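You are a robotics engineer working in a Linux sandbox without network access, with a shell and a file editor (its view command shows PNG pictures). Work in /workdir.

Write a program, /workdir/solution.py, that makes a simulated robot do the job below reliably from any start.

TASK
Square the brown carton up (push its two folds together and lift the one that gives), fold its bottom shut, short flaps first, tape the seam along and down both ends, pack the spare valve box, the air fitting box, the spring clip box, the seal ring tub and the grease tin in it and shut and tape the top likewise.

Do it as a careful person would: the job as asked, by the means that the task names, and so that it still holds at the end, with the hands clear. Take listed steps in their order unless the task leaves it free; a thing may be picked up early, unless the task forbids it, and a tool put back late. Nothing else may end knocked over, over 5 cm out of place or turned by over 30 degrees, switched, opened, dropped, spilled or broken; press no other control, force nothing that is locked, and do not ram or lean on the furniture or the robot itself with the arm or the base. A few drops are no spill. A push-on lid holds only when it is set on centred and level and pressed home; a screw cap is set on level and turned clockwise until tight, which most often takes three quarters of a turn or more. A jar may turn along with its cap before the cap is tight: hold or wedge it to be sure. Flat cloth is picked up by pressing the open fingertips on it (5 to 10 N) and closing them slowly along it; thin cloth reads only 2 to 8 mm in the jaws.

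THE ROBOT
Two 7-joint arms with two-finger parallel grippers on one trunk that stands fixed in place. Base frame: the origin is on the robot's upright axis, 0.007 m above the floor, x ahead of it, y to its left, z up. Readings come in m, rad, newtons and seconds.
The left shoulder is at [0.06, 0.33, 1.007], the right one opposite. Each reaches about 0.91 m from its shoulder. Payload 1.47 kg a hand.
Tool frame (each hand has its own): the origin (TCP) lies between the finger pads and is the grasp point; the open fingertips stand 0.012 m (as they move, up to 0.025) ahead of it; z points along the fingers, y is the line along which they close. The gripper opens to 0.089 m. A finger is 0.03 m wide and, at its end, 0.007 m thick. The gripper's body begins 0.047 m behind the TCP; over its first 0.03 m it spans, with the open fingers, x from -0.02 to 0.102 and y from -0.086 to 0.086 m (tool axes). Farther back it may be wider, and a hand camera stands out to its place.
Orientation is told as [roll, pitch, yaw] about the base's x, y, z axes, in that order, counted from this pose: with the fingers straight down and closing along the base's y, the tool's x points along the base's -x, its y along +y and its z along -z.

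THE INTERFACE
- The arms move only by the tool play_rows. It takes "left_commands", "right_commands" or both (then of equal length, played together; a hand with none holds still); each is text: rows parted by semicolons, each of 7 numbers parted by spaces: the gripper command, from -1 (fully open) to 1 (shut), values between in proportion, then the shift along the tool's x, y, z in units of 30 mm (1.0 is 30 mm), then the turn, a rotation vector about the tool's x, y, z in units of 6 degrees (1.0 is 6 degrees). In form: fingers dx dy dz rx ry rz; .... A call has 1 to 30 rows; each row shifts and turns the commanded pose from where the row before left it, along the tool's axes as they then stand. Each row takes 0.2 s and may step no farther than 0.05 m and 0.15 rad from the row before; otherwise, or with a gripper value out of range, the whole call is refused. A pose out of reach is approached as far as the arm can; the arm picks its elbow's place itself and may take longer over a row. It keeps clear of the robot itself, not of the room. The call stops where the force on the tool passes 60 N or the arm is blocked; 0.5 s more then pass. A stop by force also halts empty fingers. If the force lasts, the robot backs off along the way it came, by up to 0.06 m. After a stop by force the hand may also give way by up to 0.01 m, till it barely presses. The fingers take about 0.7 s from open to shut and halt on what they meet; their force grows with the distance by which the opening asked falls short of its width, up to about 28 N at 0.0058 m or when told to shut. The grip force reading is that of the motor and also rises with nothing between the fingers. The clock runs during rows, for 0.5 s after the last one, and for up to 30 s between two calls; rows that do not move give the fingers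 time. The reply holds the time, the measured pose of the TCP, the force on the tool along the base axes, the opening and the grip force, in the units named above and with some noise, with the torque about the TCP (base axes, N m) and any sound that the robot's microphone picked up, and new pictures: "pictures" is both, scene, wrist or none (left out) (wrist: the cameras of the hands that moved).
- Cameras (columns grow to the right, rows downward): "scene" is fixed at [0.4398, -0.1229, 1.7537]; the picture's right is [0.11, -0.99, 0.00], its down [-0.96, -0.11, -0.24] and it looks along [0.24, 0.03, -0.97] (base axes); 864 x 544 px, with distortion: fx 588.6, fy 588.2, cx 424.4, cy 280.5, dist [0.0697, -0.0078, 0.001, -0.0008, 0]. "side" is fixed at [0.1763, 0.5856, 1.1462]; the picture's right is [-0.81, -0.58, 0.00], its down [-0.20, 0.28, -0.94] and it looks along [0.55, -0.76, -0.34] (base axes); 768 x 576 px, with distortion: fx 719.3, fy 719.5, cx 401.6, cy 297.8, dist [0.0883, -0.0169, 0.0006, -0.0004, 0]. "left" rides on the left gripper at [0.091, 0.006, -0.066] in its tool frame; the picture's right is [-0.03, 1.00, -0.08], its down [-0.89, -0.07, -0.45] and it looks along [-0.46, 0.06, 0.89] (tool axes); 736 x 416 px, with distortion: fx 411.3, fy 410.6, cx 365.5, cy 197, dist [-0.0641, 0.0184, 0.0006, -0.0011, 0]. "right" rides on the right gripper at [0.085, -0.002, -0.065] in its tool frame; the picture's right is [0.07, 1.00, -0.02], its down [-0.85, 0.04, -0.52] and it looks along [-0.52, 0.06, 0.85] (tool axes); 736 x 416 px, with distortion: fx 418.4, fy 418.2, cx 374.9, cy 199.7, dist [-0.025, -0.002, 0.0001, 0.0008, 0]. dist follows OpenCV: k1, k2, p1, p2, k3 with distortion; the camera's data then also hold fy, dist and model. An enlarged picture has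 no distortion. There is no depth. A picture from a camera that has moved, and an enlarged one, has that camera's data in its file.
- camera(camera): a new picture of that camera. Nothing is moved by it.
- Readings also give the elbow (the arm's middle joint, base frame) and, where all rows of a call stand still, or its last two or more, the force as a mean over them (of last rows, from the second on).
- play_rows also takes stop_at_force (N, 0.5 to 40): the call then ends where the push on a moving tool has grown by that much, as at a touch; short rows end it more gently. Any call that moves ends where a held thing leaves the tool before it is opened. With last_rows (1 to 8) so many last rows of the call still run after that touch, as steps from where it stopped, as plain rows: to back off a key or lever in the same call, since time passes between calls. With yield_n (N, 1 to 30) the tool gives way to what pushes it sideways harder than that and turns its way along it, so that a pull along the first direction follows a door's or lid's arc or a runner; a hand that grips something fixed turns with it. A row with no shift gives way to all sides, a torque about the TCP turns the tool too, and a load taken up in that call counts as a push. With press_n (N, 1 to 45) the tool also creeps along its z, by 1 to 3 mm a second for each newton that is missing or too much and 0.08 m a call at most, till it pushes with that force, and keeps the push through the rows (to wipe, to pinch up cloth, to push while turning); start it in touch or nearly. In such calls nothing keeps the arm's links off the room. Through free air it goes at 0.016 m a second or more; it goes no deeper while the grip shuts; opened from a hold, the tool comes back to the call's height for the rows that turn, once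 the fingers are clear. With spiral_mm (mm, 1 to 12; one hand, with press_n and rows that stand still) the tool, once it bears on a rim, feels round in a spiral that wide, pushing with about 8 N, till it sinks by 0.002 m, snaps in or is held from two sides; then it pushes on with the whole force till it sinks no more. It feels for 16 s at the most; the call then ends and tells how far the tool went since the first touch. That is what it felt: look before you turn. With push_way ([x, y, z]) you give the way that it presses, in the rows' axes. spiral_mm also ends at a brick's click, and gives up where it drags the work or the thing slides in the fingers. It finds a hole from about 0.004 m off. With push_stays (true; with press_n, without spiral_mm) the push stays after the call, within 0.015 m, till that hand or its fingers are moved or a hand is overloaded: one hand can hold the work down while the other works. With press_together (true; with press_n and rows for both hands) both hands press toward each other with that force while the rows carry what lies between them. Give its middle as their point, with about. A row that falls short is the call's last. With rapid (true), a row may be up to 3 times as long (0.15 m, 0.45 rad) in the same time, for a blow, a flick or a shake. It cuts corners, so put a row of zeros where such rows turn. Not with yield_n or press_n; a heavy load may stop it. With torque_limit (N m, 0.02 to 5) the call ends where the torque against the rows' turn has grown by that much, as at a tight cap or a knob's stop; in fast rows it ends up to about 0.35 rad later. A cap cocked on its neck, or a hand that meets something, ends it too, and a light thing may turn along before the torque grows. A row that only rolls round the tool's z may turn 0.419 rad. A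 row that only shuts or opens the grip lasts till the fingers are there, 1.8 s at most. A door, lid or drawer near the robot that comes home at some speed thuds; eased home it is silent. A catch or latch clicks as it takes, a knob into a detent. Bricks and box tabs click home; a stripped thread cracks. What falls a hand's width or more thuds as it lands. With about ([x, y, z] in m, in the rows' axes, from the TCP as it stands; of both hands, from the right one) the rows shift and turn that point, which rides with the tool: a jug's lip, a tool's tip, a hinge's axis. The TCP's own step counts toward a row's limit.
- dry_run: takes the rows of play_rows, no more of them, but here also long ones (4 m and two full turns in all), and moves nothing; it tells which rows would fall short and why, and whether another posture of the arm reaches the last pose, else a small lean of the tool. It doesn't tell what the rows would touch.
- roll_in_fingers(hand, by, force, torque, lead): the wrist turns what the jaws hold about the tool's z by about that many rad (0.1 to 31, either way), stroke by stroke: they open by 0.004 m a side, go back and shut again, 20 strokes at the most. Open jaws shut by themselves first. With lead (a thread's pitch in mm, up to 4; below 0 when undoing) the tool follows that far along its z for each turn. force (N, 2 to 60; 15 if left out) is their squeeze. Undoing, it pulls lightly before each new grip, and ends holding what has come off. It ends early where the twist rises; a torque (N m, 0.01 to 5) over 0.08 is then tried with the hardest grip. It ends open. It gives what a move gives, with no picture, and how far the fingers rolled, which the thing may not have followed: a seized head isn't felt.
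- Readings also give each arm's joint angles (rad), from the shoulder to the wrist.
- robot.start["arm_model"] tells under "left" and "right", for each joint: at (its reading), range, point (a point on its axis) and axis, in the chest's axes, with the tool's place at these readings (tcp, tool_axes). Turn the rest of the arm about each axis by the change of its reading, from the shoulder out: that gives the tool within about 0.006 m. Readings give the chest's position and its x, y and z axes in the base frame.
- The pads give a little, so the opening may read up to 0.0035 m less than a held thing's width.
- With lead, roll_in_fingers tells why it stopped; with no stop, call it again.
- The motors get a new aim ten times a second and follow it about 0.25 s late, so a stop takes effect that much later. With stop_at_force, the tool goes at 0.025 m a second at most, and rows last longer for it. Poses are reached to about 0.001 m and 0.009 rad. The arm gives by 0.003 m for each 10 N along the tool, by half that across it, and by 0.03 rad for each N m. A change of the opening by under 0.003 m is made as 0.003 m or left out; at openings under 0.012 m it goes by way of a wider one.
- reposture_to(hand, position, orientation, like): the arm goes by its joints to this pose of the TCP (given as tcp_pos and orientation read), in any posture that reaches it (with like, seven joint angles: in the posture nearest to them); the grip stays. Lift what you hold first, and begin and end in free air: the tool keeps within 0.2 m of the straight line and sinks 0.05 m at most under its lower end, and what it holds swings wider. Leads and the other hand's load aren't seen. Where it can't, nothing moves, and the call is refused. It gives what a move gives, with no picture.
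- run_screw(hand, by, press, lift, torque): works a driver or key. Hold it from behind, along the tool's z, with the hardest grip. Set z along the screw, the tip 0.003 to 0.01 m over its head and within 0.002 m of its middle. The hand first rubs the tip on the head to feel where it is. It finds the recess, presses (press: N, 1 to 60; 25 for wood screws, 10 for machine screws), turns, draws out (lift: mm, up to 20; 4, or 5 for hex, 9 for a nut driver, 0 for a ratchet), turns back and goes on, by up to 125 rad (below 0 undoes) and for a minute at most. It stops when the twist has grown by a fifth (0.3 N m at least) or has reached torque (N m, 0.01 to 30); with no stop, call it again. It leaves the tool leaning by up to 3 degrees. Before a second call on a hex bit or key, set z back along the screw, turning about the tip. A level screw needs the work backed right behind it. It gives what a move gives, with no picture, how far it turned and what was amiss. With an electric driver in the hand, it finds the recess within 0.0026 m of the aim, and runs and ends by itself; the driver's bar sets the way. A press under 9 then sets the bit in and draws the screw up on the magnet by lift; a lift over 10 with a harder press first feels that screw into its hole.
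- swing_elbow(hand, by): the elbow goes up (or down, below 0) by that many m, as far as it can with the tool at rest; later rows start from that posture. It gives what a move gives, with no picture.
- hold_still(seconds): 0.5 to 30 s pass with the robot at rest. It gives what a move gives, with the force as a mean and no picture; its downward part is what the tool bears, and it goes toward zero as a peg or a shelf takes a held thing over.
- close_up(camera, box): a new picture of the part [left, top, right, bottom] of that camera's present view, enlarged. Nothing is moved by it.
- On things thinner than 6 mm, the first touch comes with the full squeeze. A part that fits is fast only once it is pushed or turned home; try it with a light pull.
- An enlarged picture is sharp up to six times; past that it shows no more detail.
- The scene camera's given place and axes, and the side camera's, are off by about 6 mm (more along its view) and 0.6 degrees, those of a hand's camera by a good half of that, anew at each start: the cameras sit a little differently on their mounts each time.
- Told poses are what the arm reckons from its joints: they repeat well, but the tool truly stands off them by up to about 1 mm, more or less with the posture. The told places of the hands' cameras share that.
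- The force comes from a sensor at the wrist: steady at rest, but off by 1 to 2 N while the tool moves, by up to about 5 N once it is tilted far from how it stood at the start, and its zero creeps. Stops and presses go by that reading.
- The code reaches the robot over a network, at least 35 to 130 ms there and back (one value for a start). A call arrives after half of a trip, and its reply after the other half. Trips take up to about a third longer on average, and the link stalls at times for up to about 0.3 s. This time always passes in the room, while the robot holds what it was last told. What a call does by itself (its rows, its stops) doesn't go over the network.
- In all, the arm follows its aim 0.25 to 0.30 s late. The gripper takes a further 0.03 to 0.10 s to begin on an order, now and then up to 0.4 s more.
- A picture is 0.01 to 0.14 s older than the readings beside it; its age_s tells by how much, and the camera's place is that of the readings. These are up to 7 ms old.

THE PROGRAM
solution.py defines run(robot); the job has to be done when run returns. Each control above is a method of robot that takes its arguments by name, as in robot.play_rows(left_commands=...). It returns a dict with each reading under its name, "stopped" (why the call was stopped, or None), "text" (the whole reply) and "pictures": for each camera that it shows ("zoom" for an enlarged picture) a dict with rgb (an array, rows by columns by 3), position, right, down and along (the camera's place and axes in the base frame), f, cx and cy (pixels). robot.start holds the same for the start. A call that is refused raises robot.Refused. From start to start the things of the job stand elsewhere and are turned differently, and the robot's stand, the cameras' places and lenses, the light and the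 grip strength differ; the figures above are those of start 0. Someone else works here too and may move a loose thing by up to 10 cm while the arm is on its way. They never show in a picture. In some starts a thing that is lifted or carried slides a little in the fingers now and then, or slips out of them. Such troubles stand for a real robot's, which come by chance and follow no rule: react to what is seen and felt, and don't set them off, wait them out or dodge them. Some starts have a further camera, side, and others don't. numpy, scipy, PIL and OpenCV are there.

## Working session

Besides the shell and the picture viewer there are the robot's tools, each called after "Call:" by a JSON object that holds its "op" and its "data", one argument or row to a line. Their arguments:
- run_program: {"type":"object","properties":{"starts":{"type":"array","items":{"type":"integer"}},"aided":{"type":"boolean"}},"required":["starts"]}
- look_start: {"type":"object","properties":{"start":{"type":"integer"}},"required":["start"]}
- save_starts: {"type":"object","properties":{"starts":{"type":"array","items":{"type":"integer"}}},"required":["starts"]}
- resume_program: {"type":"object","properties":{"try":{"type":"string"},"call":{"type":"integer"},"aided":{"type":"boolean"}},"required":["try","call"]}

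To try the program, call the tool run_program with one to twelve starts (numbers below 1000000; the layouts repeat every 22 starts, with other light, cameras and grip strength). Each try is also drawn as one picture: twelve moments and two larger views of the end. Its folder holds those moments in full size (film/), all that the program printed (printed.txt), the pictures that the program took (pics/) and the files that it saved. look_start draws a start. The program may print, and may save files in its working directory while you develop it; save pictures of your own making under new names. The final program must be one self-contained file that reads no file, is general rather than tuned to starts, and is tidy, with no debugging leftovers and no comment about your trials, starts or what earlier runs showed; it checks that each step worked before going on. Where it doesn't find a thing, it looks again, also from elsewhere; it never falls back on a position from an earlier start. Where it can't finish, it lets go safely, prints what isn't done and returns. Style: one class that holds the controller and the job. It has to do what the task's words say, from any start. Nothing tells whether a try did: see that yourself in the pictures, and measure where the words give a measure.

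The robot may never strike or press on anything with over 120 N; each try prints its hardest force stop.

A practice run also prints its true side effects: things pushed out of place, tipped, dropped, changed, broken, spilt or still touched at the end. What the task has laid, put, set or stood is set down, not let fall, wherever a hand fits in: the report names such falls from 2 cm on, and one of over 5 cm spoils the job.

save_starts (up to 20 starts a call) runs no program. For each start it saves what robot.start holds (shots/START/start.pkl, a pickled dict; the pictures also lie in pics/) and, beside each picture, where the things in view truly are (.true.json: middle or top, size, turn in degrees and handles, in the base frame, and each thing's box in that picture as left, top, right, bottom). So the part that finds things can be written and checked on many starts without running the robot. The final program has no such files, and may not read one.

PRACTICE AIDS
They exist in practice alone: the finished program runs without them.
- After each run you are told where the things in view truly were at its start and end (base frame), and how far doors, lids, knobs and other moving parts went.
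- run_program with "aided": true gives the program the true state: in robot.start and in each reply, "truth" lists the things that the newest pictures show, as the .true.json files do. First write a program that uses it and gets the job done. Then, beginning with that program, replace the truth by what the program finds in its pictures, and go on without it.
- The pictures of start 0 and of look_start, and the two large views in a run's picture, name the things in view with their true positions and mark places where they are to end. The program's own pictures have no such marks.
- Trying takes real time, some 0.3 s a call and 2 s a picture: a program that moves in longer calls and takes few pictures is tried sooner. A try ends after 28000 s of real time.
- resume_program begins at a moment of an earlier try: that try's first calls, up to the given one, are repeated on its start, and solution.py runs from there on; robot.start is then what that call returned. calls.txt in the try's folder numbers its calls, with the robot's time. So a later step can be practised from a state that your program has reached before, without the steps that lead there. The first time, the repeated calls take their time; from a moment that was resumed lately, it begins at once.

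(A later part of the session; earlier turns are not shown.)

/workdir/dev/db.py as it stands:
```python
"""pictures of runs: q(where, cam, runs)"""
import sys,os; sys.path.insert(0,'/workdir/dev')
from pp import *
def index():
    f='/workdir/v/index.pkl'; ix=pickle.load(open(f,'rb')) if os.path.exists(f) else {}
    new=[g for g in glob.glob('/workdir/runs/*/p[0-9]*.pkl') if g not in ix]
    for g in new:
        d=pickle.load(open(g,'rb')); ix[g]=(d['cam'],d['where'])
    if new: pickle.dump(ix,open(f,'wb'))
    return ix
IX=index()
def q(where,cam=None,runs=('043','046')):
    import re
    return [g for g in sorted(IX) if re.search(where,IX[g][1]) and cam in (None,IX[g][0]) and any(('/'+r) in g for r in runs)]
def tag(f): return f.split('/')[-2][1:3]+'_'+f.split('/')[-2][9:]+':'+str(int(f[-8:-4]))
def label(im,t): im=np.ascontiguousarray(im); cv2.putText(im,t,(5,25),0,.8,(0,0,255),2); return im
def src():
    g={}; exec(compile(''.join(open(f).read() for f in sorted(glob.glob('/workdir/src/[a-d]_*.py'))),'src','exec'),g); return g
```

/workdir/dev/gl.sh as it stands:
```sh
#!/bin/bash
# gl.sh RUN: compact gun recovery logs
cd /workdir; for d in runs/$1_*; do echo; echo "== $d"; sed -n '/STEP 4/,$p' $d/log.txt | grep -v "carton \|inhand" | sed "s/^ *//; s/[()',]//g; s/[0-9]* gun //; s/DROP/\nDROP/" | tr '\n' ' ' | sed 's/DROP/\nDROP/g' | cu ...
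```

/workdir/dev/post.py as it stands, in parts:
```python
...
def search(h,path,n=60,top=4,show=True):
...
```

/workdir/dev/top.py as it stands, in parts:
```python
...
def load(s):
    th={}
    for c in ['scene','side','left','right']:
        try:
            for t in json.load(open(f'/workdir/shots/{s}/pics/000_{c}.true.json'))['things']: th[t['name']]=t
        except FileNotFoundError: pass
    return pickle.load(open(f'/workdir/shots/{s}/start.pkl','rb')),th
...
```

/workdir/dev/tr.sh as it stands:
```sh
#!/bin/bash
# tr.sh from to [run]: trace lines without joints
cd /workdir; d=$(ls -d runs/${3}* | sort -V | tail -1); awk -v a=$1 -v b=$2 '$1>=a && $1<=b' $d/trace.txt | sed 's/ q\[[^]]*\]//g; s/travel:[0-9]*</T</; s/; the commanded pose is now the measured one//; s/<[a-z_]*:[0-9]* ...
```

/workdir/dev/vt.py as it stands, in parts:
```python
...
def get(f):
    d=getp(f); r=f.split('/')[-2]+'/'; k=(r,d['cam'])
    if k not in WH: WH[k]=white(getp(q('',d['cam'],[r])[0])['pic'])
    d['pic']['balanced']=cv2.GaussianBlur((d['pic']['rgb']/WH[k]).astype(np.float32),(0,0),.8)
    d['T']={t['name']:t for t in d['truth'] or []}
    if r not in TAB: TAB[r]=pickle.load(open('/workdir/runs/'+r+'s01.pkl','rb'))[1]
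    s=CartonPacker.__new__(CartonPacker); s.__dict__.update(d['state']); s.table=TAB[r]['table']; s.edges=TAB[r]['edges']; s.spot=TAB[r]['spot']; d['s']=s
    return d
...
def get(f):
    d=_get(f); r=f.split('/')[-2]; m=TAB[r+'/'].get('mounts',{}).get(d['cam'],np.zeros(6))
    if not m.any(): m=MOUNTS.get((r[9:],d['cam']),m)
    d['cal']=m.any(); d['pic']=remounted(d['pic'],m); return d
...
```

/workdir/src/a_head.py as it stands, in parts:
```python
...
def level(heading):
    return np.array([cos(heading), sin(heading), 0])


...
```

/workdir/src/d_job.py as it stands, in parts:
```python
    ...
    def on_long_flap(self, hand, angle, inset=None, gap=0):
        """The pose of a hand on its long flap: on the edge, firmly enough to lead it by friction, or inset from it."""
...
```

Call:
{"op": "run_program", "data": {
  "starts": [139,145,147,144]
}}

```text
start 139: the program ran to its end; ended at 976 s after 529 calls; force stops 0; side effects: sp gun was dropped, not set down; picture: runs/057_start139/film.png
truly, at the start (base frame, m): brown carton middle [0.712, -0.241, 0.765], turned -97.0 degrees; spare valve box middle [0.673, -0.025, 0.782], turned -178.0 degrees; brown carton inside top [0.668, -0.236, 0.852], turned -97.0 degrees; air fitting box middle [0.713, 0.207, 0.78], turned -108.0 degrees; spring clip box middle [0.542, 0.076, 0.778], turned 14.0 degrees; seal ring tub middle [0.535, -0.073, 0.784], turned -45.0 degrees; grease tin middle [0.806, 0.129, 0.78], turned -159.0 degrees; brown carton front bottom flap middle [0.619, -0.23, 0.765], turned to 0.0 degrees (shut 90.0, open 0.0); brown carton left bottom flap middle [0.627, -0.196, 0.772], turned to 0.0 degrees (shut 90.0, open 0.0); brown carton back bottom flap middle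 [0.598, -0.399, 0.775], turned to 0.0 degrees (shut 90.0, open 0.0); brown carton right bottom flap middle [0.598, -0.434, 0.768], turned to -0.0 degrees (shut 90.0, open 0.0); brown carton left wall middle [0.716, -0.207, 0.772], turned to 2.0 degrees (shut 90.0, open 0.0); brown carton back wall middle [0.691, -0.41, 0.775], turned to 178.0 degrees (shut 90.0, open 0.0)
truly, at the end (base frame, m): brown carton middle [0.568, -0.155, 0.9], turned -32.0 degrees; spare valve box middle [0.626, 0.14, 0.782], turned 161.0 degrees; brown carton inside top [0.614, -0.081, 0.945], turned -32.0 degrees; air fitting box middle [0.713, 0.207, 0.78], turned -108.0 degrees; spring clip box middle [0.7, 0.305, 0.778], turned -2.0 degrees; seal ring tub middle [0.788, 0.32, 0.784], turned -6.0 degrees; grease tin middle [0.806, 0.129, 0.78], turned -159.0 degrees; brown carton left bottom flap middle [0.548, -0.04, 0.947], turned to 90.0 degrees (shut 90.0, open 0.0); brown carton back bottom flap middle [0.639, -0.045, 0.951], turned to 90.3 degrees (shut 90.0, open 0.0); brown carton left wall middle [0.512, -0.017, 0.9], turned to 89.3 degrees (shut 90.0, open 0.0)
truly, parts that move: brown carton front bottom flap turns from 90 (shut) to 0 (open) degrees: 0 at the start, -0.7 to 90.3 on the way, 90.2 at the end; brown carton left bottom flap turns from 90 (shut) to 0 (open) degrees: 0 at the start, 0 to 97.5 on the way, 90 at the end; brown carton back bottom flap turns from 90 (shut) to 0 (open) degrees: 0 at the start, 0 to 90.3 on the way, 90.3 at the end; brown carton right bottom flap turns from 90 (shut) to 0 (open) degrees: -0 at the start, -0.1 to 96.4 on the way, 90 at the end; brown carton left wall turns from 90 (shut) to 0 (open) degrees: 2 at the start, 2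 to 109.2 on the way, 89.3 at the end; brown carton back wall turns from 90 (shut) to 0 (open) degrees: 178 at the start, 45 to 178 on the way, 90.7 at the end; brown carton right wall turns from 90 (shut) to 0 (open) degrees: 2 at the start, 2 to 135 on the way, 89.3 at the end; brown carton back top flap turns from 90 (shut) to 0 (open) degrees: 0 at the start, -0.2 to 0.4 on the way, 0.3 at the end

start 145: the program ran to its end; ended at 1148 s after 620 calls; force stops 0; side effects: sp gun was dropped, not set down; picture: runs/057_start145/film.png
truly, at the start (base frame, m): brown carton middle [0.645, -0.269, 0.762], turned -89.0 degrees; spare valve box middle [0.644, -0.073, 0.779], turned -14.0 degrees; brown carton inside top [0.6, -0.27, 0.849], turned -89.0 degrees; air fitting box middle [0.718, 0.164, 0.777], turned -171.0 degrees; spring clip box middle [0.594, 0.036, 0.775], turned -144.0 degrees; seal ring tub middle [0.539, -0.107, 0.781], turned -43.0 degrees; grease tin middle [0.712, 0.035, 0.777], turned 114.0 degrees; brown carton back bottom flap middle [0.555, -0.441, 0.772], turned to 0.0 degrees (shut 90.0, open 0.0); brown carton right bottom flap middle [0.56, -0.476, 0.765], turned to -0.0 degrees (shut 90.0, open 0.0); brown carton front bottom flap middle [0.551, -0.271, 0.762], turned to 0.0 degrees (shut 90.0, open 0.0); brown carton left bottom flap middle [0.554, -0.236, 0.769], turned to 0.0 degrees (shut 90.0, open 0.0); brown carton back wall middle [0.649, -0.439, 0.772], turned to 178.0 degrees (shut 90.0, open 0.0); brown carton right wall middle [0.65, -0.474, 0.765], turned to 2.0 degrees (shut 90.0, open 0.0); brown carton left wall middle [0.644, -0.234, 0.769], turned to 2.0 degrees (shut 90.0, open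 0.0); brown carton back top flap middle [0.743, -0.436, 0.772], turned to 0.0 degrees (shut 90.0, open 0.0); brown carton right top flap middle [0.74, -0.472, 0.765], turned to -0.0 degrees (shut 90.0, open 0.0)
truly, at the end (base frame, m): brown carton middle [0.509, -0.113, 0.897], turned 2.0 degrees; spare valve box middle [0.608, 0.305, 0.779], turned -3.0 degrees; brown carton inside top [0.506, -0.026, 0.941], turned 2.0 degrees; air fitting box middle [0.718, 0.164, 0.777], turned -171.0 degrees; spring clip box middle [0.713, 0.246, 0.775], turned 173.0 degrees; seal ring tub middle [0.787, 0.304, 0.781], turned 28.0 degrees; grease tin middle [0.624, 0.201, 0.777], turned 125.0 degrees; brown carton back bottom flap middle [0.504, 0.027, 0.974], turned to 52.0 degrees (shut 90.0, open 0.0); brown carton back wall middle [0.503, 0.061, 0.897], turned to 90.1 degrees (shut 90.0, open 0.0); brown carton right bottom flap middle [0.584, -0.023, 0.946], turned to 87.4 degrees (shut 90.0, open 0.0); brown carton left bottom flap middle [0.427, -0.029, 0.946], turned to 87.4 degrees (shut 90.0, open 0.0); brown carton front bottom flap middle [0.508, -0.079, 0.974], turned to 52.0 degrees (shut 90.0, open 0.0)
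truly, parts that move: brown carton back bottom flap turns from 90 (shut) to 0 (open) degrees: 0 at the start, 0 to 90.3 on the way, 52 at the end; brown carton right bottom flap turns from 90 (shut) to 0 (open) degrees: -0 at the start, -0 to 95 on the way, 87.4 at the end; brown carton front bottom flap turns from 90 (shut) to 0 (open) degrees: 0 at the start, -0.1 to 90.3 on the way, 52 at the end; brown carton left bottom flap turns from 90 (shut) to 0 (open) degrees: 0 at the start, 0 to 99.1 on the way, 87.4 at the end; brown carton back wall turns from 90 (shut) to 0 (open) degrees: 178 at the start, 45.8 to 178 on the way, 90.1 at the end; brown carton right wall turns from 90 (shut) to 0 (open) degrees: 2 at the start, 2 to 134.2 on the way, 89.9 at the end; brown carton left wall turns from 90 (shut) to 0 (open) degrees: 2 at the start, 2 to 109.1 on the way, 89.9 at the end; brown carton back top flap turns from 90 (shut) to 0 (open) degrees: 0 at the start, -0.2 to 0.1 on the way, 0 at the end

start 147: the program ran to its end; ended at 1081 s after 611 calls; force stops 0; side effects: sp gun was dropped, not set down; picture: runs/057_start147/film.png
truly, at the start (base frame, m): brown carton middle [0.695, -0.15, 0.766], turned -95.0 degrees; spare valve box middle [0.619, 0.266, 0.783], turned -74.0 degrees; brown carton inside top [0.65, -0.146, 0.852], turned -95.0 degrees; air fitting box middle [0.541, 0.183, 0.781], turned 19.0 degrees; spring clip box middle [0.651, 0.119, 0.779], turned -48.0 degrees; seal ring tub middle [0.549, 0.089, 0.784], turned 90.0 degrees; grease tin middle [0.818, 0.246, 0.78], turned 179.0 degrees; brown carton front bottom flap middle [0.601, -0.142, 0.766], turned to -0.0 degrees (shut 90.0, open 0.0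); brown carton back bottom flap middle [0.587, -0.311, 0.775], turned to 0.0 degrees (shut 90.0, open 0.0); brown carton left bottom flap middle [0.608, -0.107, 0.773], turned to 0.0 degrees (shut 90.0, open 0.0); brown carton right bottom flap middle [0.588, -0.346, 0.769], turned to -0.0 degrees (shut 90.0, open 0.0); brown carton left wall middle [0.698, -0.115, 0.773], turned to 2.0 degrees (shut 90.0, open 0.0); brown carton back wall middle [0.68, -0.319, 0.775], turned to 178.0 degrees (shut 90.0, open 0.0); brown carton right wall middle [0.677, -0.354, 0.769], turned to 2.0 degrees (shut 90.0, open 0.0); brown carton left top flap middle [0.787, -0.122, 0.773], turned to 0.0 degrees (shut 90.0, open 0.0); brown carton front top flap middle [0.788, -0.158, 0.766], turned to -0.0 degrees (shut 90.0, open 0.0)
truly, at the end (base frame, m): brown carton middle [0.604, -0.13, 0.9], turned -30.0 degrees; spare valve box middle [0.619, 0.266, 0.783], turned -74.0 degrees; brown carton inside top [0.647, -0.054, 0.945], turned -30.0 degrees; air fitting box middle [0.541, 0.183, 0.781], turned 19.0 degrees; spring clip box middle [0.76, 0.185, 0.779], turned -12.0 degrees; seal ring tub middle [0.792, 0.335, 0.784], turned 117.0 degrees; grease tin middle [0.818, 0.246, 0.78], turned 179.0 degrees; brown carton left bottom flap middle [0.58, -0.016, 0.947], turned to 90.0 degrees (shut 90.0, open 0.0); brown carton back bottom flap middle [0.671, -0.018, 0.951], turned to 90.3 degrees (shut 90.0, open 0.0); brown carton left wall middle [0.543, 0.006, 0.9], turned to 89.0 degrees (shut 90.0, open 0.0)
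truly, parts that move: brown carton front bottom flap turns from 90 (shut) to 0 (open) degrees: -0 at the start, -0.2 to 90.3 on the way, 90.2 at the end; brown carton back bottom flap turns from 90 (shut) to 0 (open) degrees: 0 at the start, 0 to 90.3 on the way, 90.3 at the end; brown carton left bottom flap turns from 90 (shut) to 0 (open) degrees: 0 at the start, 0 to 99.3 on the way, 90 at the end; brown carton right bottom flap turns from 90 (shut) to 0 (open) degrees: -0 at the start, -0.1 to 96.4 on the way, 90 at the end; brown carton left wall turns from 90 (shut) to 0 (open) degrees: 2 at the start, 2 to 109.4 on the way, 89 at the end; brown carton back wall turns from 90 (shut) to 0 (open) degrees: 178 at the start, 45 to 178 on the way, 91 at the end; brown carton right wall turns from 90 (shut) to 0 (open) degrees: 2 at the start, 2 to 135 on the way, 89 at the end; brown carton left top flap turns from 90 (shut) to 0 (open) degrees: 0 at the start, 0 to 0 on the way, 0 at the end

start 144: the program ran to its end; ended at 906 s after 491 calls; force stops 0; side effects: sp gun was dropped, not set down; picture: runs/057_start144/film.png
truly, at the start (base frame, m): brown carton middle [0.609, -0.209, 0.767], turned -71.0 degrees; spare valve box middle [0.7, 0.227, 0.785], turned 88.0 degrees; brown carton inside top [0.567, -0.224, 0.854], turned -71.0 degrees; air fitting box middle [0.609, 0.255, 0.783], turned -54.0 degrees; spring clip box middle [0.739, 0.089, 0.781], turned -70.0 degrees; seal ring tub middle [0.602, 0.033, 0.785], turned -11.0 degrees; grease tin middle [0.558, 0.115, 0.782], turned 151.0 degrees; brown carton left bottom flap middle [0.513, -0.206, 0.774], turned to 0.0 degrees (shut 90.0, open 0.0); brown carton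 front bottom flap middle [0.521, -0.24, 0.767], turned to 0.0 degrees (shut 90.0, open 0.0); brown carton left wall middle [0.598, -0.176, 0.774], turned to 2.0 degrees (shut 90.0, open 0.0)
truly, at the end (base frame, m): brown carton middle [0.59, -0.146, 0.902], turned -33.0 degrees; spare valve box middle [0.7, 0.227, 0.785], turned 88.0 degrees; brown carton inside top [0.637, -0.073, 0.946], turned -33.0 degrees; air fitting box middle [0.609, 0.255, 0.783], turned -54.0 degrees; spring clip box middle [0.791, 0.364, 0.781], turned 2.0 degrees; seal ring tub middle [0.774, 0.276, 0.785], turned 12.0 degrees; grease tin middle [0.656, 0.335, 0.782], turned 175.0 degrees; brown carton left bottom flap middle [0.573, -0.034, 0.949], turned to 89.9 degrees (shut 90.0, open 0.0); brown carton left wall middle [0.538, -0.009, 0.902], turned to 87.8 degrees (shut 90.0, open 0.0); brown carton back bottom flap middle [0.666, -0.04, 0.952], turned to 90.2 degrees (shut 90.0, open 0.0)
truly, parts that move: brown carton left bottom flap turns from 90 (shut) to 0 (open) degrees: 0 at the start, 0 to 103.8 on the way, 89.9 at the end; brown carton front bottom flap turns from 90 (shut) to 0 (open) degrees: 0 at the start, -0.8 to 90.3 on the way, 90.2 at the end; brown carton left wall turns from 90 (shut) to 0 (open) degrees: 2 at the start, 2 to 109.4 on the way, 87.8 at the end; brown carton right bottom flap turns from 90 (shut) to 0 (open) degrees: -0 at the start, -0 to 95 on the way, 89.9 at the end; brown carton back bottom flap turns from 90 (shut) to 0 (open) degrees: 0 at the start, 0 to 90.3 on the way, 90.2 at the end; brown carton right wall turns from 90 (shut) to 0 (open) degrees: 2 at the start, 2 to 135 on the way, 87.8 at the end; brown carton back wall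 turns from 90 (shut) to 0 (open) degrees: 178 at the start, 45 to 178 on the way, 92.2 at the end; brown carton right top flap turns from 90 (shut) to 0 (open) degrees: -0 at the start, -0 to -0 on the way, -0 at the end
```

```bash
cd /workdir; dev/gl.sh 057; grep "leant\|passed its" runs/057*/trace.txt | cut -c1-200
```

```text
== runs/057_start139
STEP 4 tape_seam call 181 t 350 [754 -629] 1 1 [754 -630] 0 1 195  
DROP 0.63 [797 -340] -162 -1 205 FETCH [614 -505] -87 -1 215 FETCH [614 -507] -3 -1 225 ROLL [617 -475] -4 1 [616 -476] -4 1 244  
DROP 0.5 [763 -357] -129 -1 254 FETCH [615 -503] -85 -1 264 FETCH [612 -507] -4 -1 274 ROLL [613 -475] -4 1 [613 -476] -5 1 ! 291 what the right hand held has slipped out take_gun:1398<lay:1804<lay:1804 [612 -476] -5 1 [611 -477] -6 1 309  
DROP 0.83 [802 -356] 132 1 318 FETCH [750 -431] 153 1 327 FETCH [614 -509] 79 1 [615 -512] 78 1 346  
DROP 0.5 [571 -284] -170 1 356 FETCH [597 -368] -148 1 365 FETCH [614 -508] -48 1 [612 -507] -48 1 384  
DROP 0.47 [746 -391] -97 -1 394 FETCH [695 -478] -98 -1 404 FETCH [612 -505] -55 -1 414 FETCH [614 -507] -4 -1 424 ROLL [616 -473] -2 1 [615 -474] -2 1 ! 443 what the right hand held has slipped out travel:500<lay_strip:1536<lay:1799 [597 -314] -45 1 452 FETCH [608 -511] -3 1 [607 -511] -4 1 522 tape True [0.32 0.37 0.47 0.47 0.47 0.46 0.39 0.36 0.27 0.19 0.15 0.29] 526 tape True [1.17 1.16 1.19] 529 tape True [0.33 

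== runs/057_start144
STEP 4 tape_seam call 193 t 369 [764 -549] 7 1 [764 -550] 7 1 207  
DROP 0.92 [814 -350] 124 1 216 FETCH [770 -436] 139 1 225 FETCH [629 -499] 78 1 [631 -501] 78 1 244  
DROP 0.91 [823 -313] 143 1 253 FETCH [779 -392] 166 1 262 FETCH [629 -499] 84 1 [630 -501] 84 1 281  
DROP 0.82 [811 -368] 170 1 290 FETCH [631 -497] 86 1 300 FETCH [629 -496] 26 1 [629 -498] 27 1 319  
DROP 0.46 [815 -323] -92 -1 329 FETCH [752 -407] -90 -1 339 FETCH [700 -492] -90 -1 350 FETCH [628 -496] -2 -1 360 ROLL [629 -463] -3 1 [629 -463] -3 1 379  
DROP 0.61 [843 -390] -173 -1 389 FETCH [771 -461] -173 -1 398 FETCH [636 -495] -98 -1 408 FETCH [631 -492] -57 -1 418 FETCH [628 -494] -2 -1 428 ROLL [631 -460] -1 1 [631 -461] 0 1 484 tape True [0.30 0.40 0.46 0.49 0.52 0.48 0.49 0.44 0.36 0.33 0.22 0.15] 488 tape True [0.79 0.77 0.74] 491 tape True [0.25 0.22 0.20] 

== runs/057_start145
STEP 4 tape_seam call 194 t 371 [659 -687] -28 1 [655 -685] -28 1 208  
DROP 0.7 [772 -347] -145 -1 218 FETCH [530 -612] -87 -1 229 FETCH [518 -615] -14 -1 239 ROLL [527 -583] -12 1 [523 -582] -12 1 258  
DROP 0.81 [810 -349] 147 1 267 FETCH [753 -421] 174 1 276 FETCH [523 -616] -93 1 [520 -614] -93 1 296  
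DROP 0.58 [808 -315] -122 -1 306 FETCH [759 -401] -121 -1 316 FETCH [524 -616] -88 -1 326 FETCH [518 -615] -14 -1 336 ROLL [526 -586] -13 1 [522 -584] -13 1 355  
DROP 0.71 [911 -427] -148 -1 365 FETCH [830 -492] -140 -1 375 FETCH [746 -550] -135 -1 385 FETCH [663 -609] -131 -1 396 FETCH [529 -620] -89 -1 406 FETCH [519 -614] -14 -1 416 ROLL [529 -583] -11 1 [524 -582] -11 1 435  
DROP 0.47 [722 -309] -89 -1 445 FETCH [673 -401] -90 -1 455 FETCH [525 -616] -69 -1 465 FETCH [518 -615] -14 -1 475 ROLL [526 -587] -12 1 [522 -585] -12 1 ! 506 the roller did not bear on the cartons end roll_on_wall:1514<lay_strip:1541<lay:1799 [667 -687] -27 1 [663 -686] -27 1 ! 541 a pose was out of reach roll:1531<roll_on_seam:1521<lay_strip:1543 [671 -690] -27 1 [667 -688] -27 1 ! 575 a pose was out of reach rol

== runs/057_start147
STEP 4 tape_seam call 170 t 324 [777 -516] -23 1 [778 -515] -23 1 184  
DROP 0.9 [813 -312] 119 1 193 FETCH [772 -398] 136 1 202 FETCH [635 -508] 80 1 [634 -510] 79 1 221  
DROP 0.5 [714 -241] -127 1 231 FETCH [690 -346] -130 1 241 FETCH [633 -504] -45 1 [633 -504] -45 1 260  
DROP 0.61 [824 -186] -97 -1 270 FETCH [778 -283] -97 -1 280 FETCH [732 -375] -96 -1 291 FETCH [638 -503] -66 -1 301 FETCH [633 -501] -3 -1 311 ROLL [636 -465] -2 1 [634 -464] -2 1 330  
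DROP 0.48 [808 -302] -120 -1 340 FETCH [760 -389] -118 -1 350 FETCH [638 -505] -87 -1 360 FETCH [635 -500] -3 -1 370 ROLL [639 -467] -3 1 [637 -468] -3 1 389  
DROP 0.6 [782 -342] -141 -1 399 FETCH [639 -500] -85 -1 409 FETCH [634 -501] -4 -1 419 ROLL [636 -467] -3 1 [635 -466] -2 1 ! 450 the roller did not bear on the cartons end roll_on_wall:1514<lay_strip:1541<lay:1799 [777 -519] -22 1 [779 -517] -23 1 ! 485 a pose was out of reach roll:1531<roll_on_seam:1521<lay_strip:1543 [776 -519] -23 1 [777 -519] -23 1 ! 520 a pose was out of reach lay_strip:1551<lay:1799<tape_seam:
```

```bash
cd /workdir; for s in 145 147; do sed -n '/STEP 4/,$p' runs/057_start$s/log.txt | grep  "carton \|inhand\|^!\|tape" | cut -c1-150; done; grep -n "def look_at_seam" -B32 -A16 src/c_see.py | sed 's/^[0-9]*.//'; grep -n "def find_carton" -A32 src/c_see.py | sed 's/^[0-9]*.//'
```

```text
STEP 4 tape_seam call 194 t 371
  197 carton -1.9 moved [2.6 -3.4] -2.9 share 0.82
  205 inhand [-0.0 -1.5 2.5 1.7]
  216 carton -1.9 moved [0.6 -0.5] 0.0 share 0.81
  255 inhand [0.5 -1.3 3.1 1.8]
  265 carton -1.9 moved [-0.4 -0.0] 0.0 share 0.81
  293 inhand [0.7 -1.0 3.5 1.5]
  304 carton -1.9 moved [0.2 -0.3] -0.0 share 0.81
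  352 inhand [0.5 -1.9 2.3 1.9]
  363 carton -1.9 moved [0.1 -0.4] -0.0 share 0.82
  432 inhand [0.3 -1.2 2.2 2.0]
  443 carton -2.0 moved [-1.4 16.1] 4.7 share 0.76
  491 inhand [0.5 -1.4 2.9 2.1]
  495 inhand [1.4 -1.1 2.8 4.4]
! 506 the roller did not bear on the carton's end roll_on_wall:1514<lay_strip:1541<lay:1799
  519 carton 1.7 moved [-68.5 31.9] -0.2 share 0.65
  527 inhand [0.4 -0.9 3.0 1.7]
  531 inhand [0.3 -1.0 3.8 6.3]
! 541 a pose was out of reach roll:1531<roll_on_seam:1521<lay_strip:1543
  553 carton 1.6 moved [-15.9 1.7] 14.5 share 0.73
  561 inhand [0.1 -0.8 3.6 1.2]
  565 inhand [1.7 -0.7 2.3 6.3]
! 575 a pose was out of reach roll:1531<roll_on_seam:1521<lay_strip:1543
  587 carton 1.3 moved [-0.6 -1.2] -0.6 share 0.72
  595 inhand [0.7 -2.0 2.8 1.7]
  599 inhand [2.3 -0.1 2.1 10.5]
! 609 a pose was out of reach roll:1531<roll_on_seam:1521<lay_strip:1543
Stopped: a pose was out of reach. Not done: tape the bottom; stand it upright; pack the items; fold the top shut; tape the top; put the tape gun back
STEP 4 tape_seam call 170 t 324
  173 carton -0.8 moved [-8.5 5.7] -2.5 share 0.79
  181 inhand [1.6 0.5 2.2 2.3]
  191 carton -0.9 moved [-0.3 -0.3] -0.0 share 0.76
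  218 inhand [0.2 -0.1 3.0 1.7]
  229 carton -0.9 moved [-0.2 -0.3] 0.1 share 0.77
  257 inhand [1.3 -0.7 3.4 1.5]
  268 carton -1.3 moved [0.1 0.3] -0.1 share 0.78
  327 inhand [-0.3 0.3 3.3 1.8]
  338 carton -1.3 moved [1.5 -1.0] -0.1 share 0.79
  386 inhand [-0.3 -0.4 3.1 1.0]
  397 carton -1.5 moved [0.5 -0.3] 0.1 share 0.79
  435 inhand [0.3 -0.4 3.7 1.6]
  439 inhand [-0.2 0.3 4.6 1.3]
! 450 the roller did not bear on the carton's end roll_on_wall:1514<lay_strip:1541<lay:1799
  463 carton -0.7 moved [-43.3 28.5] 0.1 share 0.67
  471 inhand [0.7 -0.3 2.4 2.1]
  475 inhand [-0.4 -0.1 4.1 1.5]
! 485 a pose was out of reach roll:1531<roll_on_seam:1521<lay_strip:1543
  497 carton -0.8 moved [-0.3 -0.4] -0.0 share 0.71
  505 inhand [0.5 0.2 2.6 2.0]
  509 inhand [-0.4 -0.0 4.3 1.5]
! 520 a pose was out of reach lay_strip:1551<lay:1799<tape_seam:1578
  534 carton -1.1 moved [-1.7 -0.0] 0.4 share 0.85
  534 tape False [0.39 0.43 0.46 0.39 0.36 0.03 0.05 0.01 0.01 0.02 0.05 0.03]
  544 carton -1.3 moved [0.6 -0.2] -0.1 share 0.94
  556 carton -0.9 moved [2.6 0.5] -0.2 share 0.80
  564 inhand [-0.1 0.4 2.4 1.8]
  568 inhand [-0.6 -0.2 4.3 1.6]
  604 carton -1.2 moved [-0.0 -1.2] 0.5 share 0.93
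  604 tape True [0.23 0.33 0.39 0.40 0.41 0.41 0.40 0.40 0.33 0.29 0.21 0.13]
  608 tape True [0.72 0.70 0.71]
  611 tape True [0.20 0.15 0.34]
        self.travel(hand, near)
        item = self.find_item(self.picture(hand), name)
        if item and np.linalg.norm(item["foot"] - before) < 0.015:
            self.items[name] = item
            return True
        self.rest(hand)
        self.look_for_items()
        if np.linalg.norm(self.items[name]["foot"] - before) > 0.005:
            return False
        self.travel(hand, near)
        return True

    def overlook_carton(self):
        """Pictures of the work spot from above, the first from straight above."""
        yield from self.pictures_from("right", (self.spot + [-0.05, -0.04, 0.52], tool(0, 33)),
                                      viewing(self.spot + 0.1 * Z, 50, 20, 0.5), resting("right"))
        raise RuntimeError("the carton was not found as it should be")

    def look_at_sleeve(self):
        """Finds the lying carton and returns how far it is open, which shows best from the left."""
        self.rest("left")
        for picture in self.overlook_carton():
            angle = self.find_sleeve(picture, self.picture("left"))
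            if angle is not None:
                return angle

    def look_at_carton(self, shut):
        self.rest("left")
        for picture in self.overlook_carton():
            if self.find_carton(picture, shut) is not None:
                return picture

    def look_at_seam(self):
        """Finds the shut carton past the left hand, which holds it."""
        top = self.at(-0.02, 0, self.middle + HALF_HEIGHT)
        pictures = self.pictures_from("right", viewing(top, 55, 28, 0.4), viewing(top, 35, 32, 0.44))
        if all(self.find_carton(picture, shut=True) is None for picture in pictures):
            raise RuntimeError("the carton was not found shut")

    def look_for_gun(self):
        views, pictures = ((0.8, -0.58, 0, 20), (0.68, -0.65, -40, 5), (0.75, -0.3, 35, 22)), []
        poses = [viewing(np.array([x, y, self.table]), heading, slant, 0.5) for x, y, heading, slant in views]
        for picture in self.pictures_from("right", resting("right"), *poses):
            pictures.append(picture)
            self.gun = self.find_gun(picture)
            if self.gun:
                return
        self.gun = next(filter(None, map(self.find_standing_gun, pictures)), None)
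        if not self.gun:
    def find_carton(self, picture, shut):
        """Finds the carton while it stands; returns by how much it is out of square, or None."""
        height = self.middle + (HALF_HEIGHT + BOARD / 2 if shut else ON_FLAPS - 0.002)

        def shape(x, y, heading, shear, splay):
            foot = np.array([along * (HALF_LENGTH + BOARD) * X + across * (HALF_WIDTH + BOARD) * level(90 + shear)
                             for along in (1, -1) for across in (1, -1)])
            return [x, y, self.table] + np.vstack([foot, foot * (1 + splay) + height * Z]) @ turn(Z, heading).T

        def guesses(pixel):
            x, y, _ = on_level(picture, pixel, self.table + height)[0]
            return [(*self.foot[:2], self.heading, 0, 0)] + [(x, y, self.heading + twist, 0, 0) for twist in (-40, 0, 40)]

        return self.fit_carton([picture], shape, guesses, (0.05, 0.05, 30, 0.5 if shut else 10, 0.02))

    def find_gun_parts(self, picture):
        """The fits of the tape gun's red hub, and those of its red handle, to what a picture shows; the best first."""
        middle, hubs, handles = self.table + GUN_HALF_WIDTH, [], []

        def hub(x, y):
            return [x, y, middle + GUN_HUB[2]] + HUB_RADIUS * RING

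        def handle(x, y, heading):
            return corners_of(block([x, y, middle - HANDLE_SIZE[2] / 2], heading, HANDLE_SIZE))

        for outline in (outline for red in GUN_REDS for outline in patches(picture, *red)):
            place, (length, width), heading = spread_of(picture, outline, middle + 0.02)
            if place[1] < -0.9:  # beside the table
                continue
            if 0.04 < length < 0.16 and width < 0.6 * length:
                handles.append(fit_shape([(picture, outline)], handle, [(*place, heading)], (0.05, 0.05, 30)))
            if 0.05 < length < 0.09:
                guesses = [place + by * level(heading + 90)[:2] for by in (0, 0.02, -0.02)]
```

```bash
cd /workdir; dev/tr.sh 436 452 057_start147 | cut -c1-170; dev/tr.sh 474 486 057_start147 | cut -c1-170
```

```text
436 790 take_gun:1398 r p[584 -481 853] F[0.0 0.2 -4.4] o21.9/28 
437 791 take_gun:1399 r p[600 -500 1034] F[0.3 -0.1 -4.7] o21.9/28 
438 795 T r p[704 -262 1165] F[0.3 1.5 -3.4] o21.9/27 
439 795 measure_gun_in_hand:1420 right
440 797 hold_seam:1353 l p[588 -24 981] F[0.7 0.2 5.5] o0.0/23 
441 799 lay_strip:1539 r p[784 -149 1095] F[0.2 1.6 -3.6] o21.9/27 
442 800 roll_on_wall:1503 r p[769 -139 1096] F[0.2 1.1 -3.6] o21.9/28 
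443 802 roll:1531 r p[759 -133 1097] F[0.3 1.3 -3.6] o21.9/27 
444 803 roll:1531 r p[750 -129 1097] F[4.2 -0.8 -3.6] o21.9/28 heard: rip
445 803 roll:1531 r p[746 -126 1097] F[4.0 -0.9 -4.0] o21.9/28 
446 804 roll:1531 r p[743 -124 1097] F[3.5 -0.6 -3.5] o21.9/28 
447 805 roll:1531 r p[737 -120 1097] F[3.4 -0.6 -3.8] o21.9/28 
448 806 roll:1531 r p[731 -116 1096] F[3.6 -0.6 -3.4] o21.9/28 
449 806 roll:1531 r p[726 -113 1097] F[3.7 -0.7 -3.4] o21.9/28 
450 807 roll:1531 r p[722 -110 1097] F[4.0 -0.4 -3.1] o21.9/28 
451 807  scene
452 807  side
474 844 T r p[661 -234 1166] F[0.4 1.2 -3.5] o21.9/28 
475 844 measure_gun_in_hand:1420 right
476 846 hold_seam:1353 l p[588 -24 976] F[-3.3 2.3 14.3] o0.0/22 
477 848 lay_strip:1539 l p[589 -24 976] F[-3.5 3.3 14.6] o0.0/23 r p[739 -121 1093] F[0.4 0.9 -3.5] o21.9/28 
478 849 roll_on_wall:1503 l p[589 -24 976] F[-1.5 1.5 13.7] o0.0/23 r p[724 -112 1093] F[0.6 1.4 -3.5] o21.9/29 
479 850 roll:1531 l p[589 -24 976] F[-1.7 1.7 13.8] o0.0/22 r p[714 -106 1093] F[1.6 0.3 -3.7] o21.9/28 
480 851 roll:1531 l p[589 -24 976] F[-1.9 2.0 14.0] o0.0/23 r p[707 -102 1095] F[5.2 -1.9 -3.4] o21.9/28 heard: rip
481 852 roll:1531 l p[589 -24 976] F[-2.0 2.1 14.0] o0.0/23 r p[706 -102 1095] F[6.0 -1.7 -4.2] o22.4/28 
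482 854 roll:1531 l p[589 -24 976] F[-1.6 1.8 13.7] o0.0/22 r p[676 -81 1157] F[0.8 1.1 -1.6] o21.9/28 heard: rip
483 856 roll:1531 l p[589 -24 976] F[-1.3 1.6 13.6] o0.0/23 r p[670 -77 1156] F[1.3 1.1 4.0] o21.9/28 heard: rip
484 857 roll:1531 l p[589 -24 976] F[-1.3 1.4 13.6] o0.0/22 r p[641 -59 1156] F[1.5 0.7 5.9] o21.9/28 heard: rip
485 859 roll:1531 l p[589 -24 976] F[-1.6 1.6 13.7] o0.0/22 r p[602 -34 1157] F[1.3 0.9 4.1] o21.9/28 right hand out of reach, approached as far as the arm can: row 7 (ro
486 859  scene
```

```bash
cd /workdir; cp -r src v/src_057; cat > /tmp/t.py <<'E'
import sys,re; sys.path.insert(0,'dev')
from vt import *
F=[[],[]]
for f in glob.glob('runs/05[0-3]*/trace.txt'):
    for l in open(f):
        if ' hold_seam' in l: F['lay_strip' in l].append(float(re.search(r'F\[\S+ \S+ (\S+)\]',l).group(1)))
for f in F: print(np.percentile(f,[0,5,50,95,100]))
D=[]
for r in glob.glob('runs/05[0-3]*/'):
    T=open(r+'trace.txt').read().split('\n')
    try: spot=pickle.load(open(r+'s01.pkl','rb'))[1]['spot']
    except Exception: continue
    for l in T:
        if ' measure_gun_in_hand' in l:
            st=pickle.load(open(r+'p%04d.pkl'%int(l.split()[0]),'rb'))['state']; D.append([*((st['foot']-spot)[:2]*1000),np.linalg.norm(st['foot']-spot)*1000,st['heading']])
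print(np.percentile(D,[0,5,50,95,100],axis=0))
E
python3 /tmp/t.py; sed -n 485p runs/057_start147/trace.txt | cut -c1-600;  sed -n 520p runs/057_start147/trace.txt | cut -c1-600
```

```text
[17.1  17.88 19.25 21.3  22.6 ]
[11.6  18.86 20.1  21.16 21.8 ]
485 859 roll:1531<roll_on_seam:1521<lay_strip:1543 l p[589 -24 976] F[-1.6 1.6 13.7] o0.0/22 q[0.3 0.3 0.4 1.8 -0.2 0.7 1.8] r p[602 -34 1157] F[1.3 0.9 4.1] o21.9/28 q[-0.5 -0.1 1.0 2.0 0.9 0.4 1.8] right hand out of reach, approached as far as the arm can: row 7 (row 7: the arm would meet the other arm; short by 0.004 m and 0.0 rad) | h
520 912 lay_strip:1551<lay:1799<tape_seam:1578 l p[588 -25 975] F[-3.3 3.0 19.5] o0.0/23 q[0.3 0.3 0.4 1.8 -0.2 0.6 1.8] left hand out of reach, approached as far as the arm can: row 1 (row 1: the arm would meet the other arm; short by 0.03 m and 0.0 rad)Traceback (most recent call last):
  File "/tmp/t.py", line 16, in <module>
    print(np.percentile(D,[0,5,50,95,100],axis=0))
          ~~~~~~~~~~~~~^^^^^^^^^^^^^^^^^^^^^^^^^^
    return _quantile_unchecked(
        a, q, axis, out, overwrite_input, method, keepdims, weights)
    return _ureduce(a,
                    func=_quantile_ureduce_func,
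    ...<5 lines>...
                    overwrite_input=overwrite_input,
                    method=method)
    r = func(a, **kwargs)
    result = _quantile(arr,
                       quantiles=q,
    ...<2 lines>...
                       out=out,
                       weights=wgt)
    slices_having_nans = np.isnan(arr[-1, ...])
                                  ~~~^^^^^^^^^
IndexError: index -1 is out of bounds for axis 0 with size 0
```

```bash
cd /workdir; cat > /tmp/t.py <<'E'
import sys,re; sys.path.insert(0,'dev')
from vt import *
D=[]
for r in glob.glob('runs/05[0-3]*/'):
    T=open(r+'trace.txt').read().split('\n')
    try: spot=pickle.load(open(r+'s01.pkl','rb'))[1]['spot']
    except Exception as e: continue
    for i,l in enumerate(T):
        if 'measure_gun_in_hand' in l and 'hold_seam' in T[i+1]:
            s=get('/workdir/'+r+'p%04d.pkl'%int(l.split()[0]))['s']; p=np.array(re.search(r'l p\[([^]]*)\]',T[i+1]).group(1).split(),float)/1000
            e=p-s.on_long_flap('left',90)[0]
            D.append([*((s.foot-spot)[:2]*1000),np.linalg.norm(s.foot-spot)*1000,s.heading,e@level(s.heading)*1000,e@level(s.heading-90)*1000,e[2]*1000])
print(len(D)); print(np.percentile(D,[0,5,50,95,100],axis=0))
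E
python3 /tmp/t.py
```

```text
0Traceback (most recent call last):
  File "/tmp/t.py", line 13, in <module>
    print(len(D)); print(np.percentile(D,[0,5,50,95,100],axis=0))
                         ~~~~~~~~~~~~~^^^^^^^^^^^^^^^^^^^^^^^^^^
    return _quantile_unchecked(
        a, q, axis, out, overwrite_input, method, keepdims, weights)
    return _ureduce(a,
                    func=_quantile_ureduce_func,
    ...<5 lines>...
                    overwrite_input=overwrite_input,
                    method=method)
    r = func(a, **kwargs)
    result = _quantile(arr,
                       quantiles=q,
    ...<2 lines>...
                       out=out,
                       weights=wgt)
    slices_having_nans = np.isnan(arr[-1, ...])
                                  ~~~^^^^^^^^^
IndexError: index -1 is out of bounds for axis 0 with size 0
```

```bash
cd /workdir; grep -A1 "measure_gun" runs/052_start140/trace.txt | cut -c1-150; ls runs/052_start140/s*; sed -i "s#glob.glob('runs/05#glob.glob('/workdir/runs/05#; s#'/workdir/'+r#r#" /tmp/t.py; python3 /tmp/t.py 2>&1 | tail -7; cat dev/shim.py | head -70
```

```text
217 381 measure_gun_in_hand:1366<lay_strip:1442<tape_seam:1483 right
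218 382 hold_seam:1316<lay_strip:1443<tape_seam:1483 l p[571 -54 979] F[-1.6 1.6 13.8] o0.0/23 q[0.4 0.3 0.3 1.8 -0.2 0.7 1.8] 
--
448 816 measure_gun_in_hand:1366<lay_strip:1442<tape_seam:1483 right
449 817 hold_seam:1316<lay_strip:1443<tape_seam:1483 l p[562 -47 895] F[-3.2 4.1 21.0] o0.0/22 q[0.4 0.4 0.3 1.9 -0.3 0.5 1.9] 
runs/052_start140/solution.py
    ...<2 lines>...
                       out=out,
                       weights=wgt)
    slices_having_nans = np.isnan(arr[-1, ...])
                                  ~~~^^^^^^^^^
IndexError: index -1 is out of bounds for axis 0 with size 0


import sys, pickle, traceback
np.set_printoptions(precision=4,suppress=True,linewidth=200)
J=lambda v,k=1:'['+' '.join('%.*f'%(k,x) for x in v)+']'
class Spy:
    def __init__(s,robot): s.r=robot; s.start=robot.start; s.Refused=robot.Refused; s.n=0; s.seen={}; s.last=robot.start
    def __getattr__(s,control):
        def go(**k):
            P=s.P
            try: r=getattr(s.r,control)(**k); s.n+=1
            except s.Refused as e: s.n+=1; print(s.n,'REFUSED',str(e)[:250],k.get('like'),file=TRACE); raise
            f=sys._getframe(2); names=[]
            while f and f.f_code.co_name not in('persist','do_job','w'):
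                if f.f_code.co_name not in ('move','move_pairs','shift','reposture','picture','<lambda>','pictures_from','<genexpr>','overlook_carton'): names.append('%s:%d'%(f.f_code.co_name,f.f_lineno))
                f=f.f_back
            where='<'.join(names[:3])
            for t in r.get('truth',[]): s.seen[t['name']]=t
            if 'left_tcp_pos' in r: s.last=r
            L=s.last; A=np.array
            hands=[h for h in HANDS if h+'_commands' in k or k.get('hand')==h or (control!='camera' and np.linalg.norm(L[h+'_wrist_force'])>6)]
            notes=' | '.join(l for l in r['text'].split('\n') if l and not l.startswith(('left_','right_','chest','clock')) and 'joints allow' not in l and 'as was asked' not in l)+' TOUCH'*('as was asked' in r['text'])
            print(s.n,'%.0f'%L['clock'],where,*['%s p%s F%s o%.1f/%.0f q%s'%(h[0],J(A(L[h+'_tcp_pos'])*1e3,0),J(L[h+'_wrist_force']),L[h+'_opening']*1e3,L[h+'_finger_force'],J(L[h+'_joint angles'])) for h in hands],notes[:140] if control!='camera' else k['camera'],file=TRACE)
            if control=='camera':
                p=dict(r['pictures'][k['camera']]); p['rgb']=cv2.imencode('.png',p['rgb'])[1]
                pickle.dump(dict(pic=p,cam=k['camera'],where=where,truth=r.get('truth'),state={k:v for k,v in P.__dict__.items() if k not in ('robot','now','dbg','dbg0')},pose={h:P.pose(h) for h in HANDS}),open('p%04d.pkl'%s.n,'wb'))
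            return r
        return go
class Dev(CartonPacker):
    def T(s,n): return next((t for t in s.now.get('truth',[]) if t['name']==n),None)
    def log(s,*a): print(' ',s.robot.n,*a)
    def state(s): return {t['name'].replace('brown carton ','').replace(' flap','').replace(' bottom','B').replace(' top','T'):t['now'] for t in s.now.get('truth',[]) if abs(t.get('now',0))>1}
    def persist(s,step,tries):
        s.k=getattr(s,'k',-1)+1
        if s.k>LAST: return
        print('STEP',s.k,step.__name__,'call',s.robot.n,'t %.0f'%s.now['clock'])
        def w():
            try: return step()
            except Exception as e:
                print('!',s.robot.n,str(e)[:90] if isinstance(e,RuntimeError) else repr(e),'<'.join(['%s:%d'%(f.name,f.lineno) for f in traceback.extract_tb(e.__traceback__) if f.name not in('move','call','w','move_pairs','shift','reposture')][::-1][:3]))
                for c in ('scene','side'):
                    try: s.robot.camera(camera=c)
                    except Exception: pass
                raise
        super().persist(w,tries)
        if s.k==0: s.log('table %.4f'%s.table,s.spot,[(round(heading_of(n)),round(float(d),3)) for n,d in s.edges])
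        if s.k==len(s.steps())-1: print('END',s.robot.n,'t %.0f'%s.now['clock'])
    def find_item(s,p,n):
        r=super().find_item(p,n); t=s.T(n)
        if not r: s.log('no',n)
        elif t and np.linalg.norm(r['foot'][:2]-t['centre'][:2])>.005: s.log('item err',n,J((r['foot'][:2]-t['centre'][:2])*1e3))
        return r
    def find_sleeve(s,*p):
        a=super().find_sleeve(*p); s.log('sleeve',a and '%.1f'%a,J(s.foot[:2]*1e3,0),'%.1f share %.2f'%(s.heading,s.dbg[0]),s.state()); return a
    def find_carton(s,p,shut):
        f,h=s.foot,s.heading; a=super().find_carton(p,shut); t=s.T('brown carton inside')
        s.log('carton',a and '%.1f'%a,'moved',J((s.foot-f)[:2]*1e3),'%.1f share %.2f'%(s.heading-h,s.dbg[0]),*(['err',J((s.foot[:2]-t['top'][:2])*1e3),'%.1f'%(wrap(2*(s.heading-t['yaw']))/2)] if t else [])); return a
    def shows_tape(s,*a):
        r=super().shows_tape(*a); s.log('tape',r,J(s.dbg,2)); return r
    def find_gun_in_hand(s,p):
        r=super().find_gun_in_hand(p); s.log('inhand',r is not None and J(r*[1e3,1e3,1e3,1])); return r
    def find_gun(s,p):
        r=super().find_gun(p); s.log('gun',r and (J((r[0]+r[1]@GUN_MIDDLE)[:2]*1e3,0),round(heading_of(r[1][:,0])),round(r[1][2,2]))); return r
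def run(robot):
    global TRACE
    sys.stdout=open('log.txt','w',buffering=1); TRACE=open('trace.txt','w',buffering=1)
    spy=Spy(robot); spy.P=Dev(spy); spy.P.do_job()
```

```bash
cd /workdir; sed -i "/s01.pkl/d; /except Exception/d; s/s.foot-spot/s.foot-s.spot/g" /tmp/t.py; python3 /tmp/t.py 2>&1 | tail -7
```

```text
53
[[-11.11 -12.12   0.39 146.34 -21.05  -6.62  -0.52]
 [ -7.9   -5.94   0.61 147.   -18.19  -5.36  -0.42]
 [  0.04   0.63   3.53 149.4   -3.37  -2.41   0.09]
 [  7.32  12.03  16.15 153.47  -0.48   1.09   0.78]
 [ 17.29  14.6   21.12 155.     8.89   1.64   0.98]]
```

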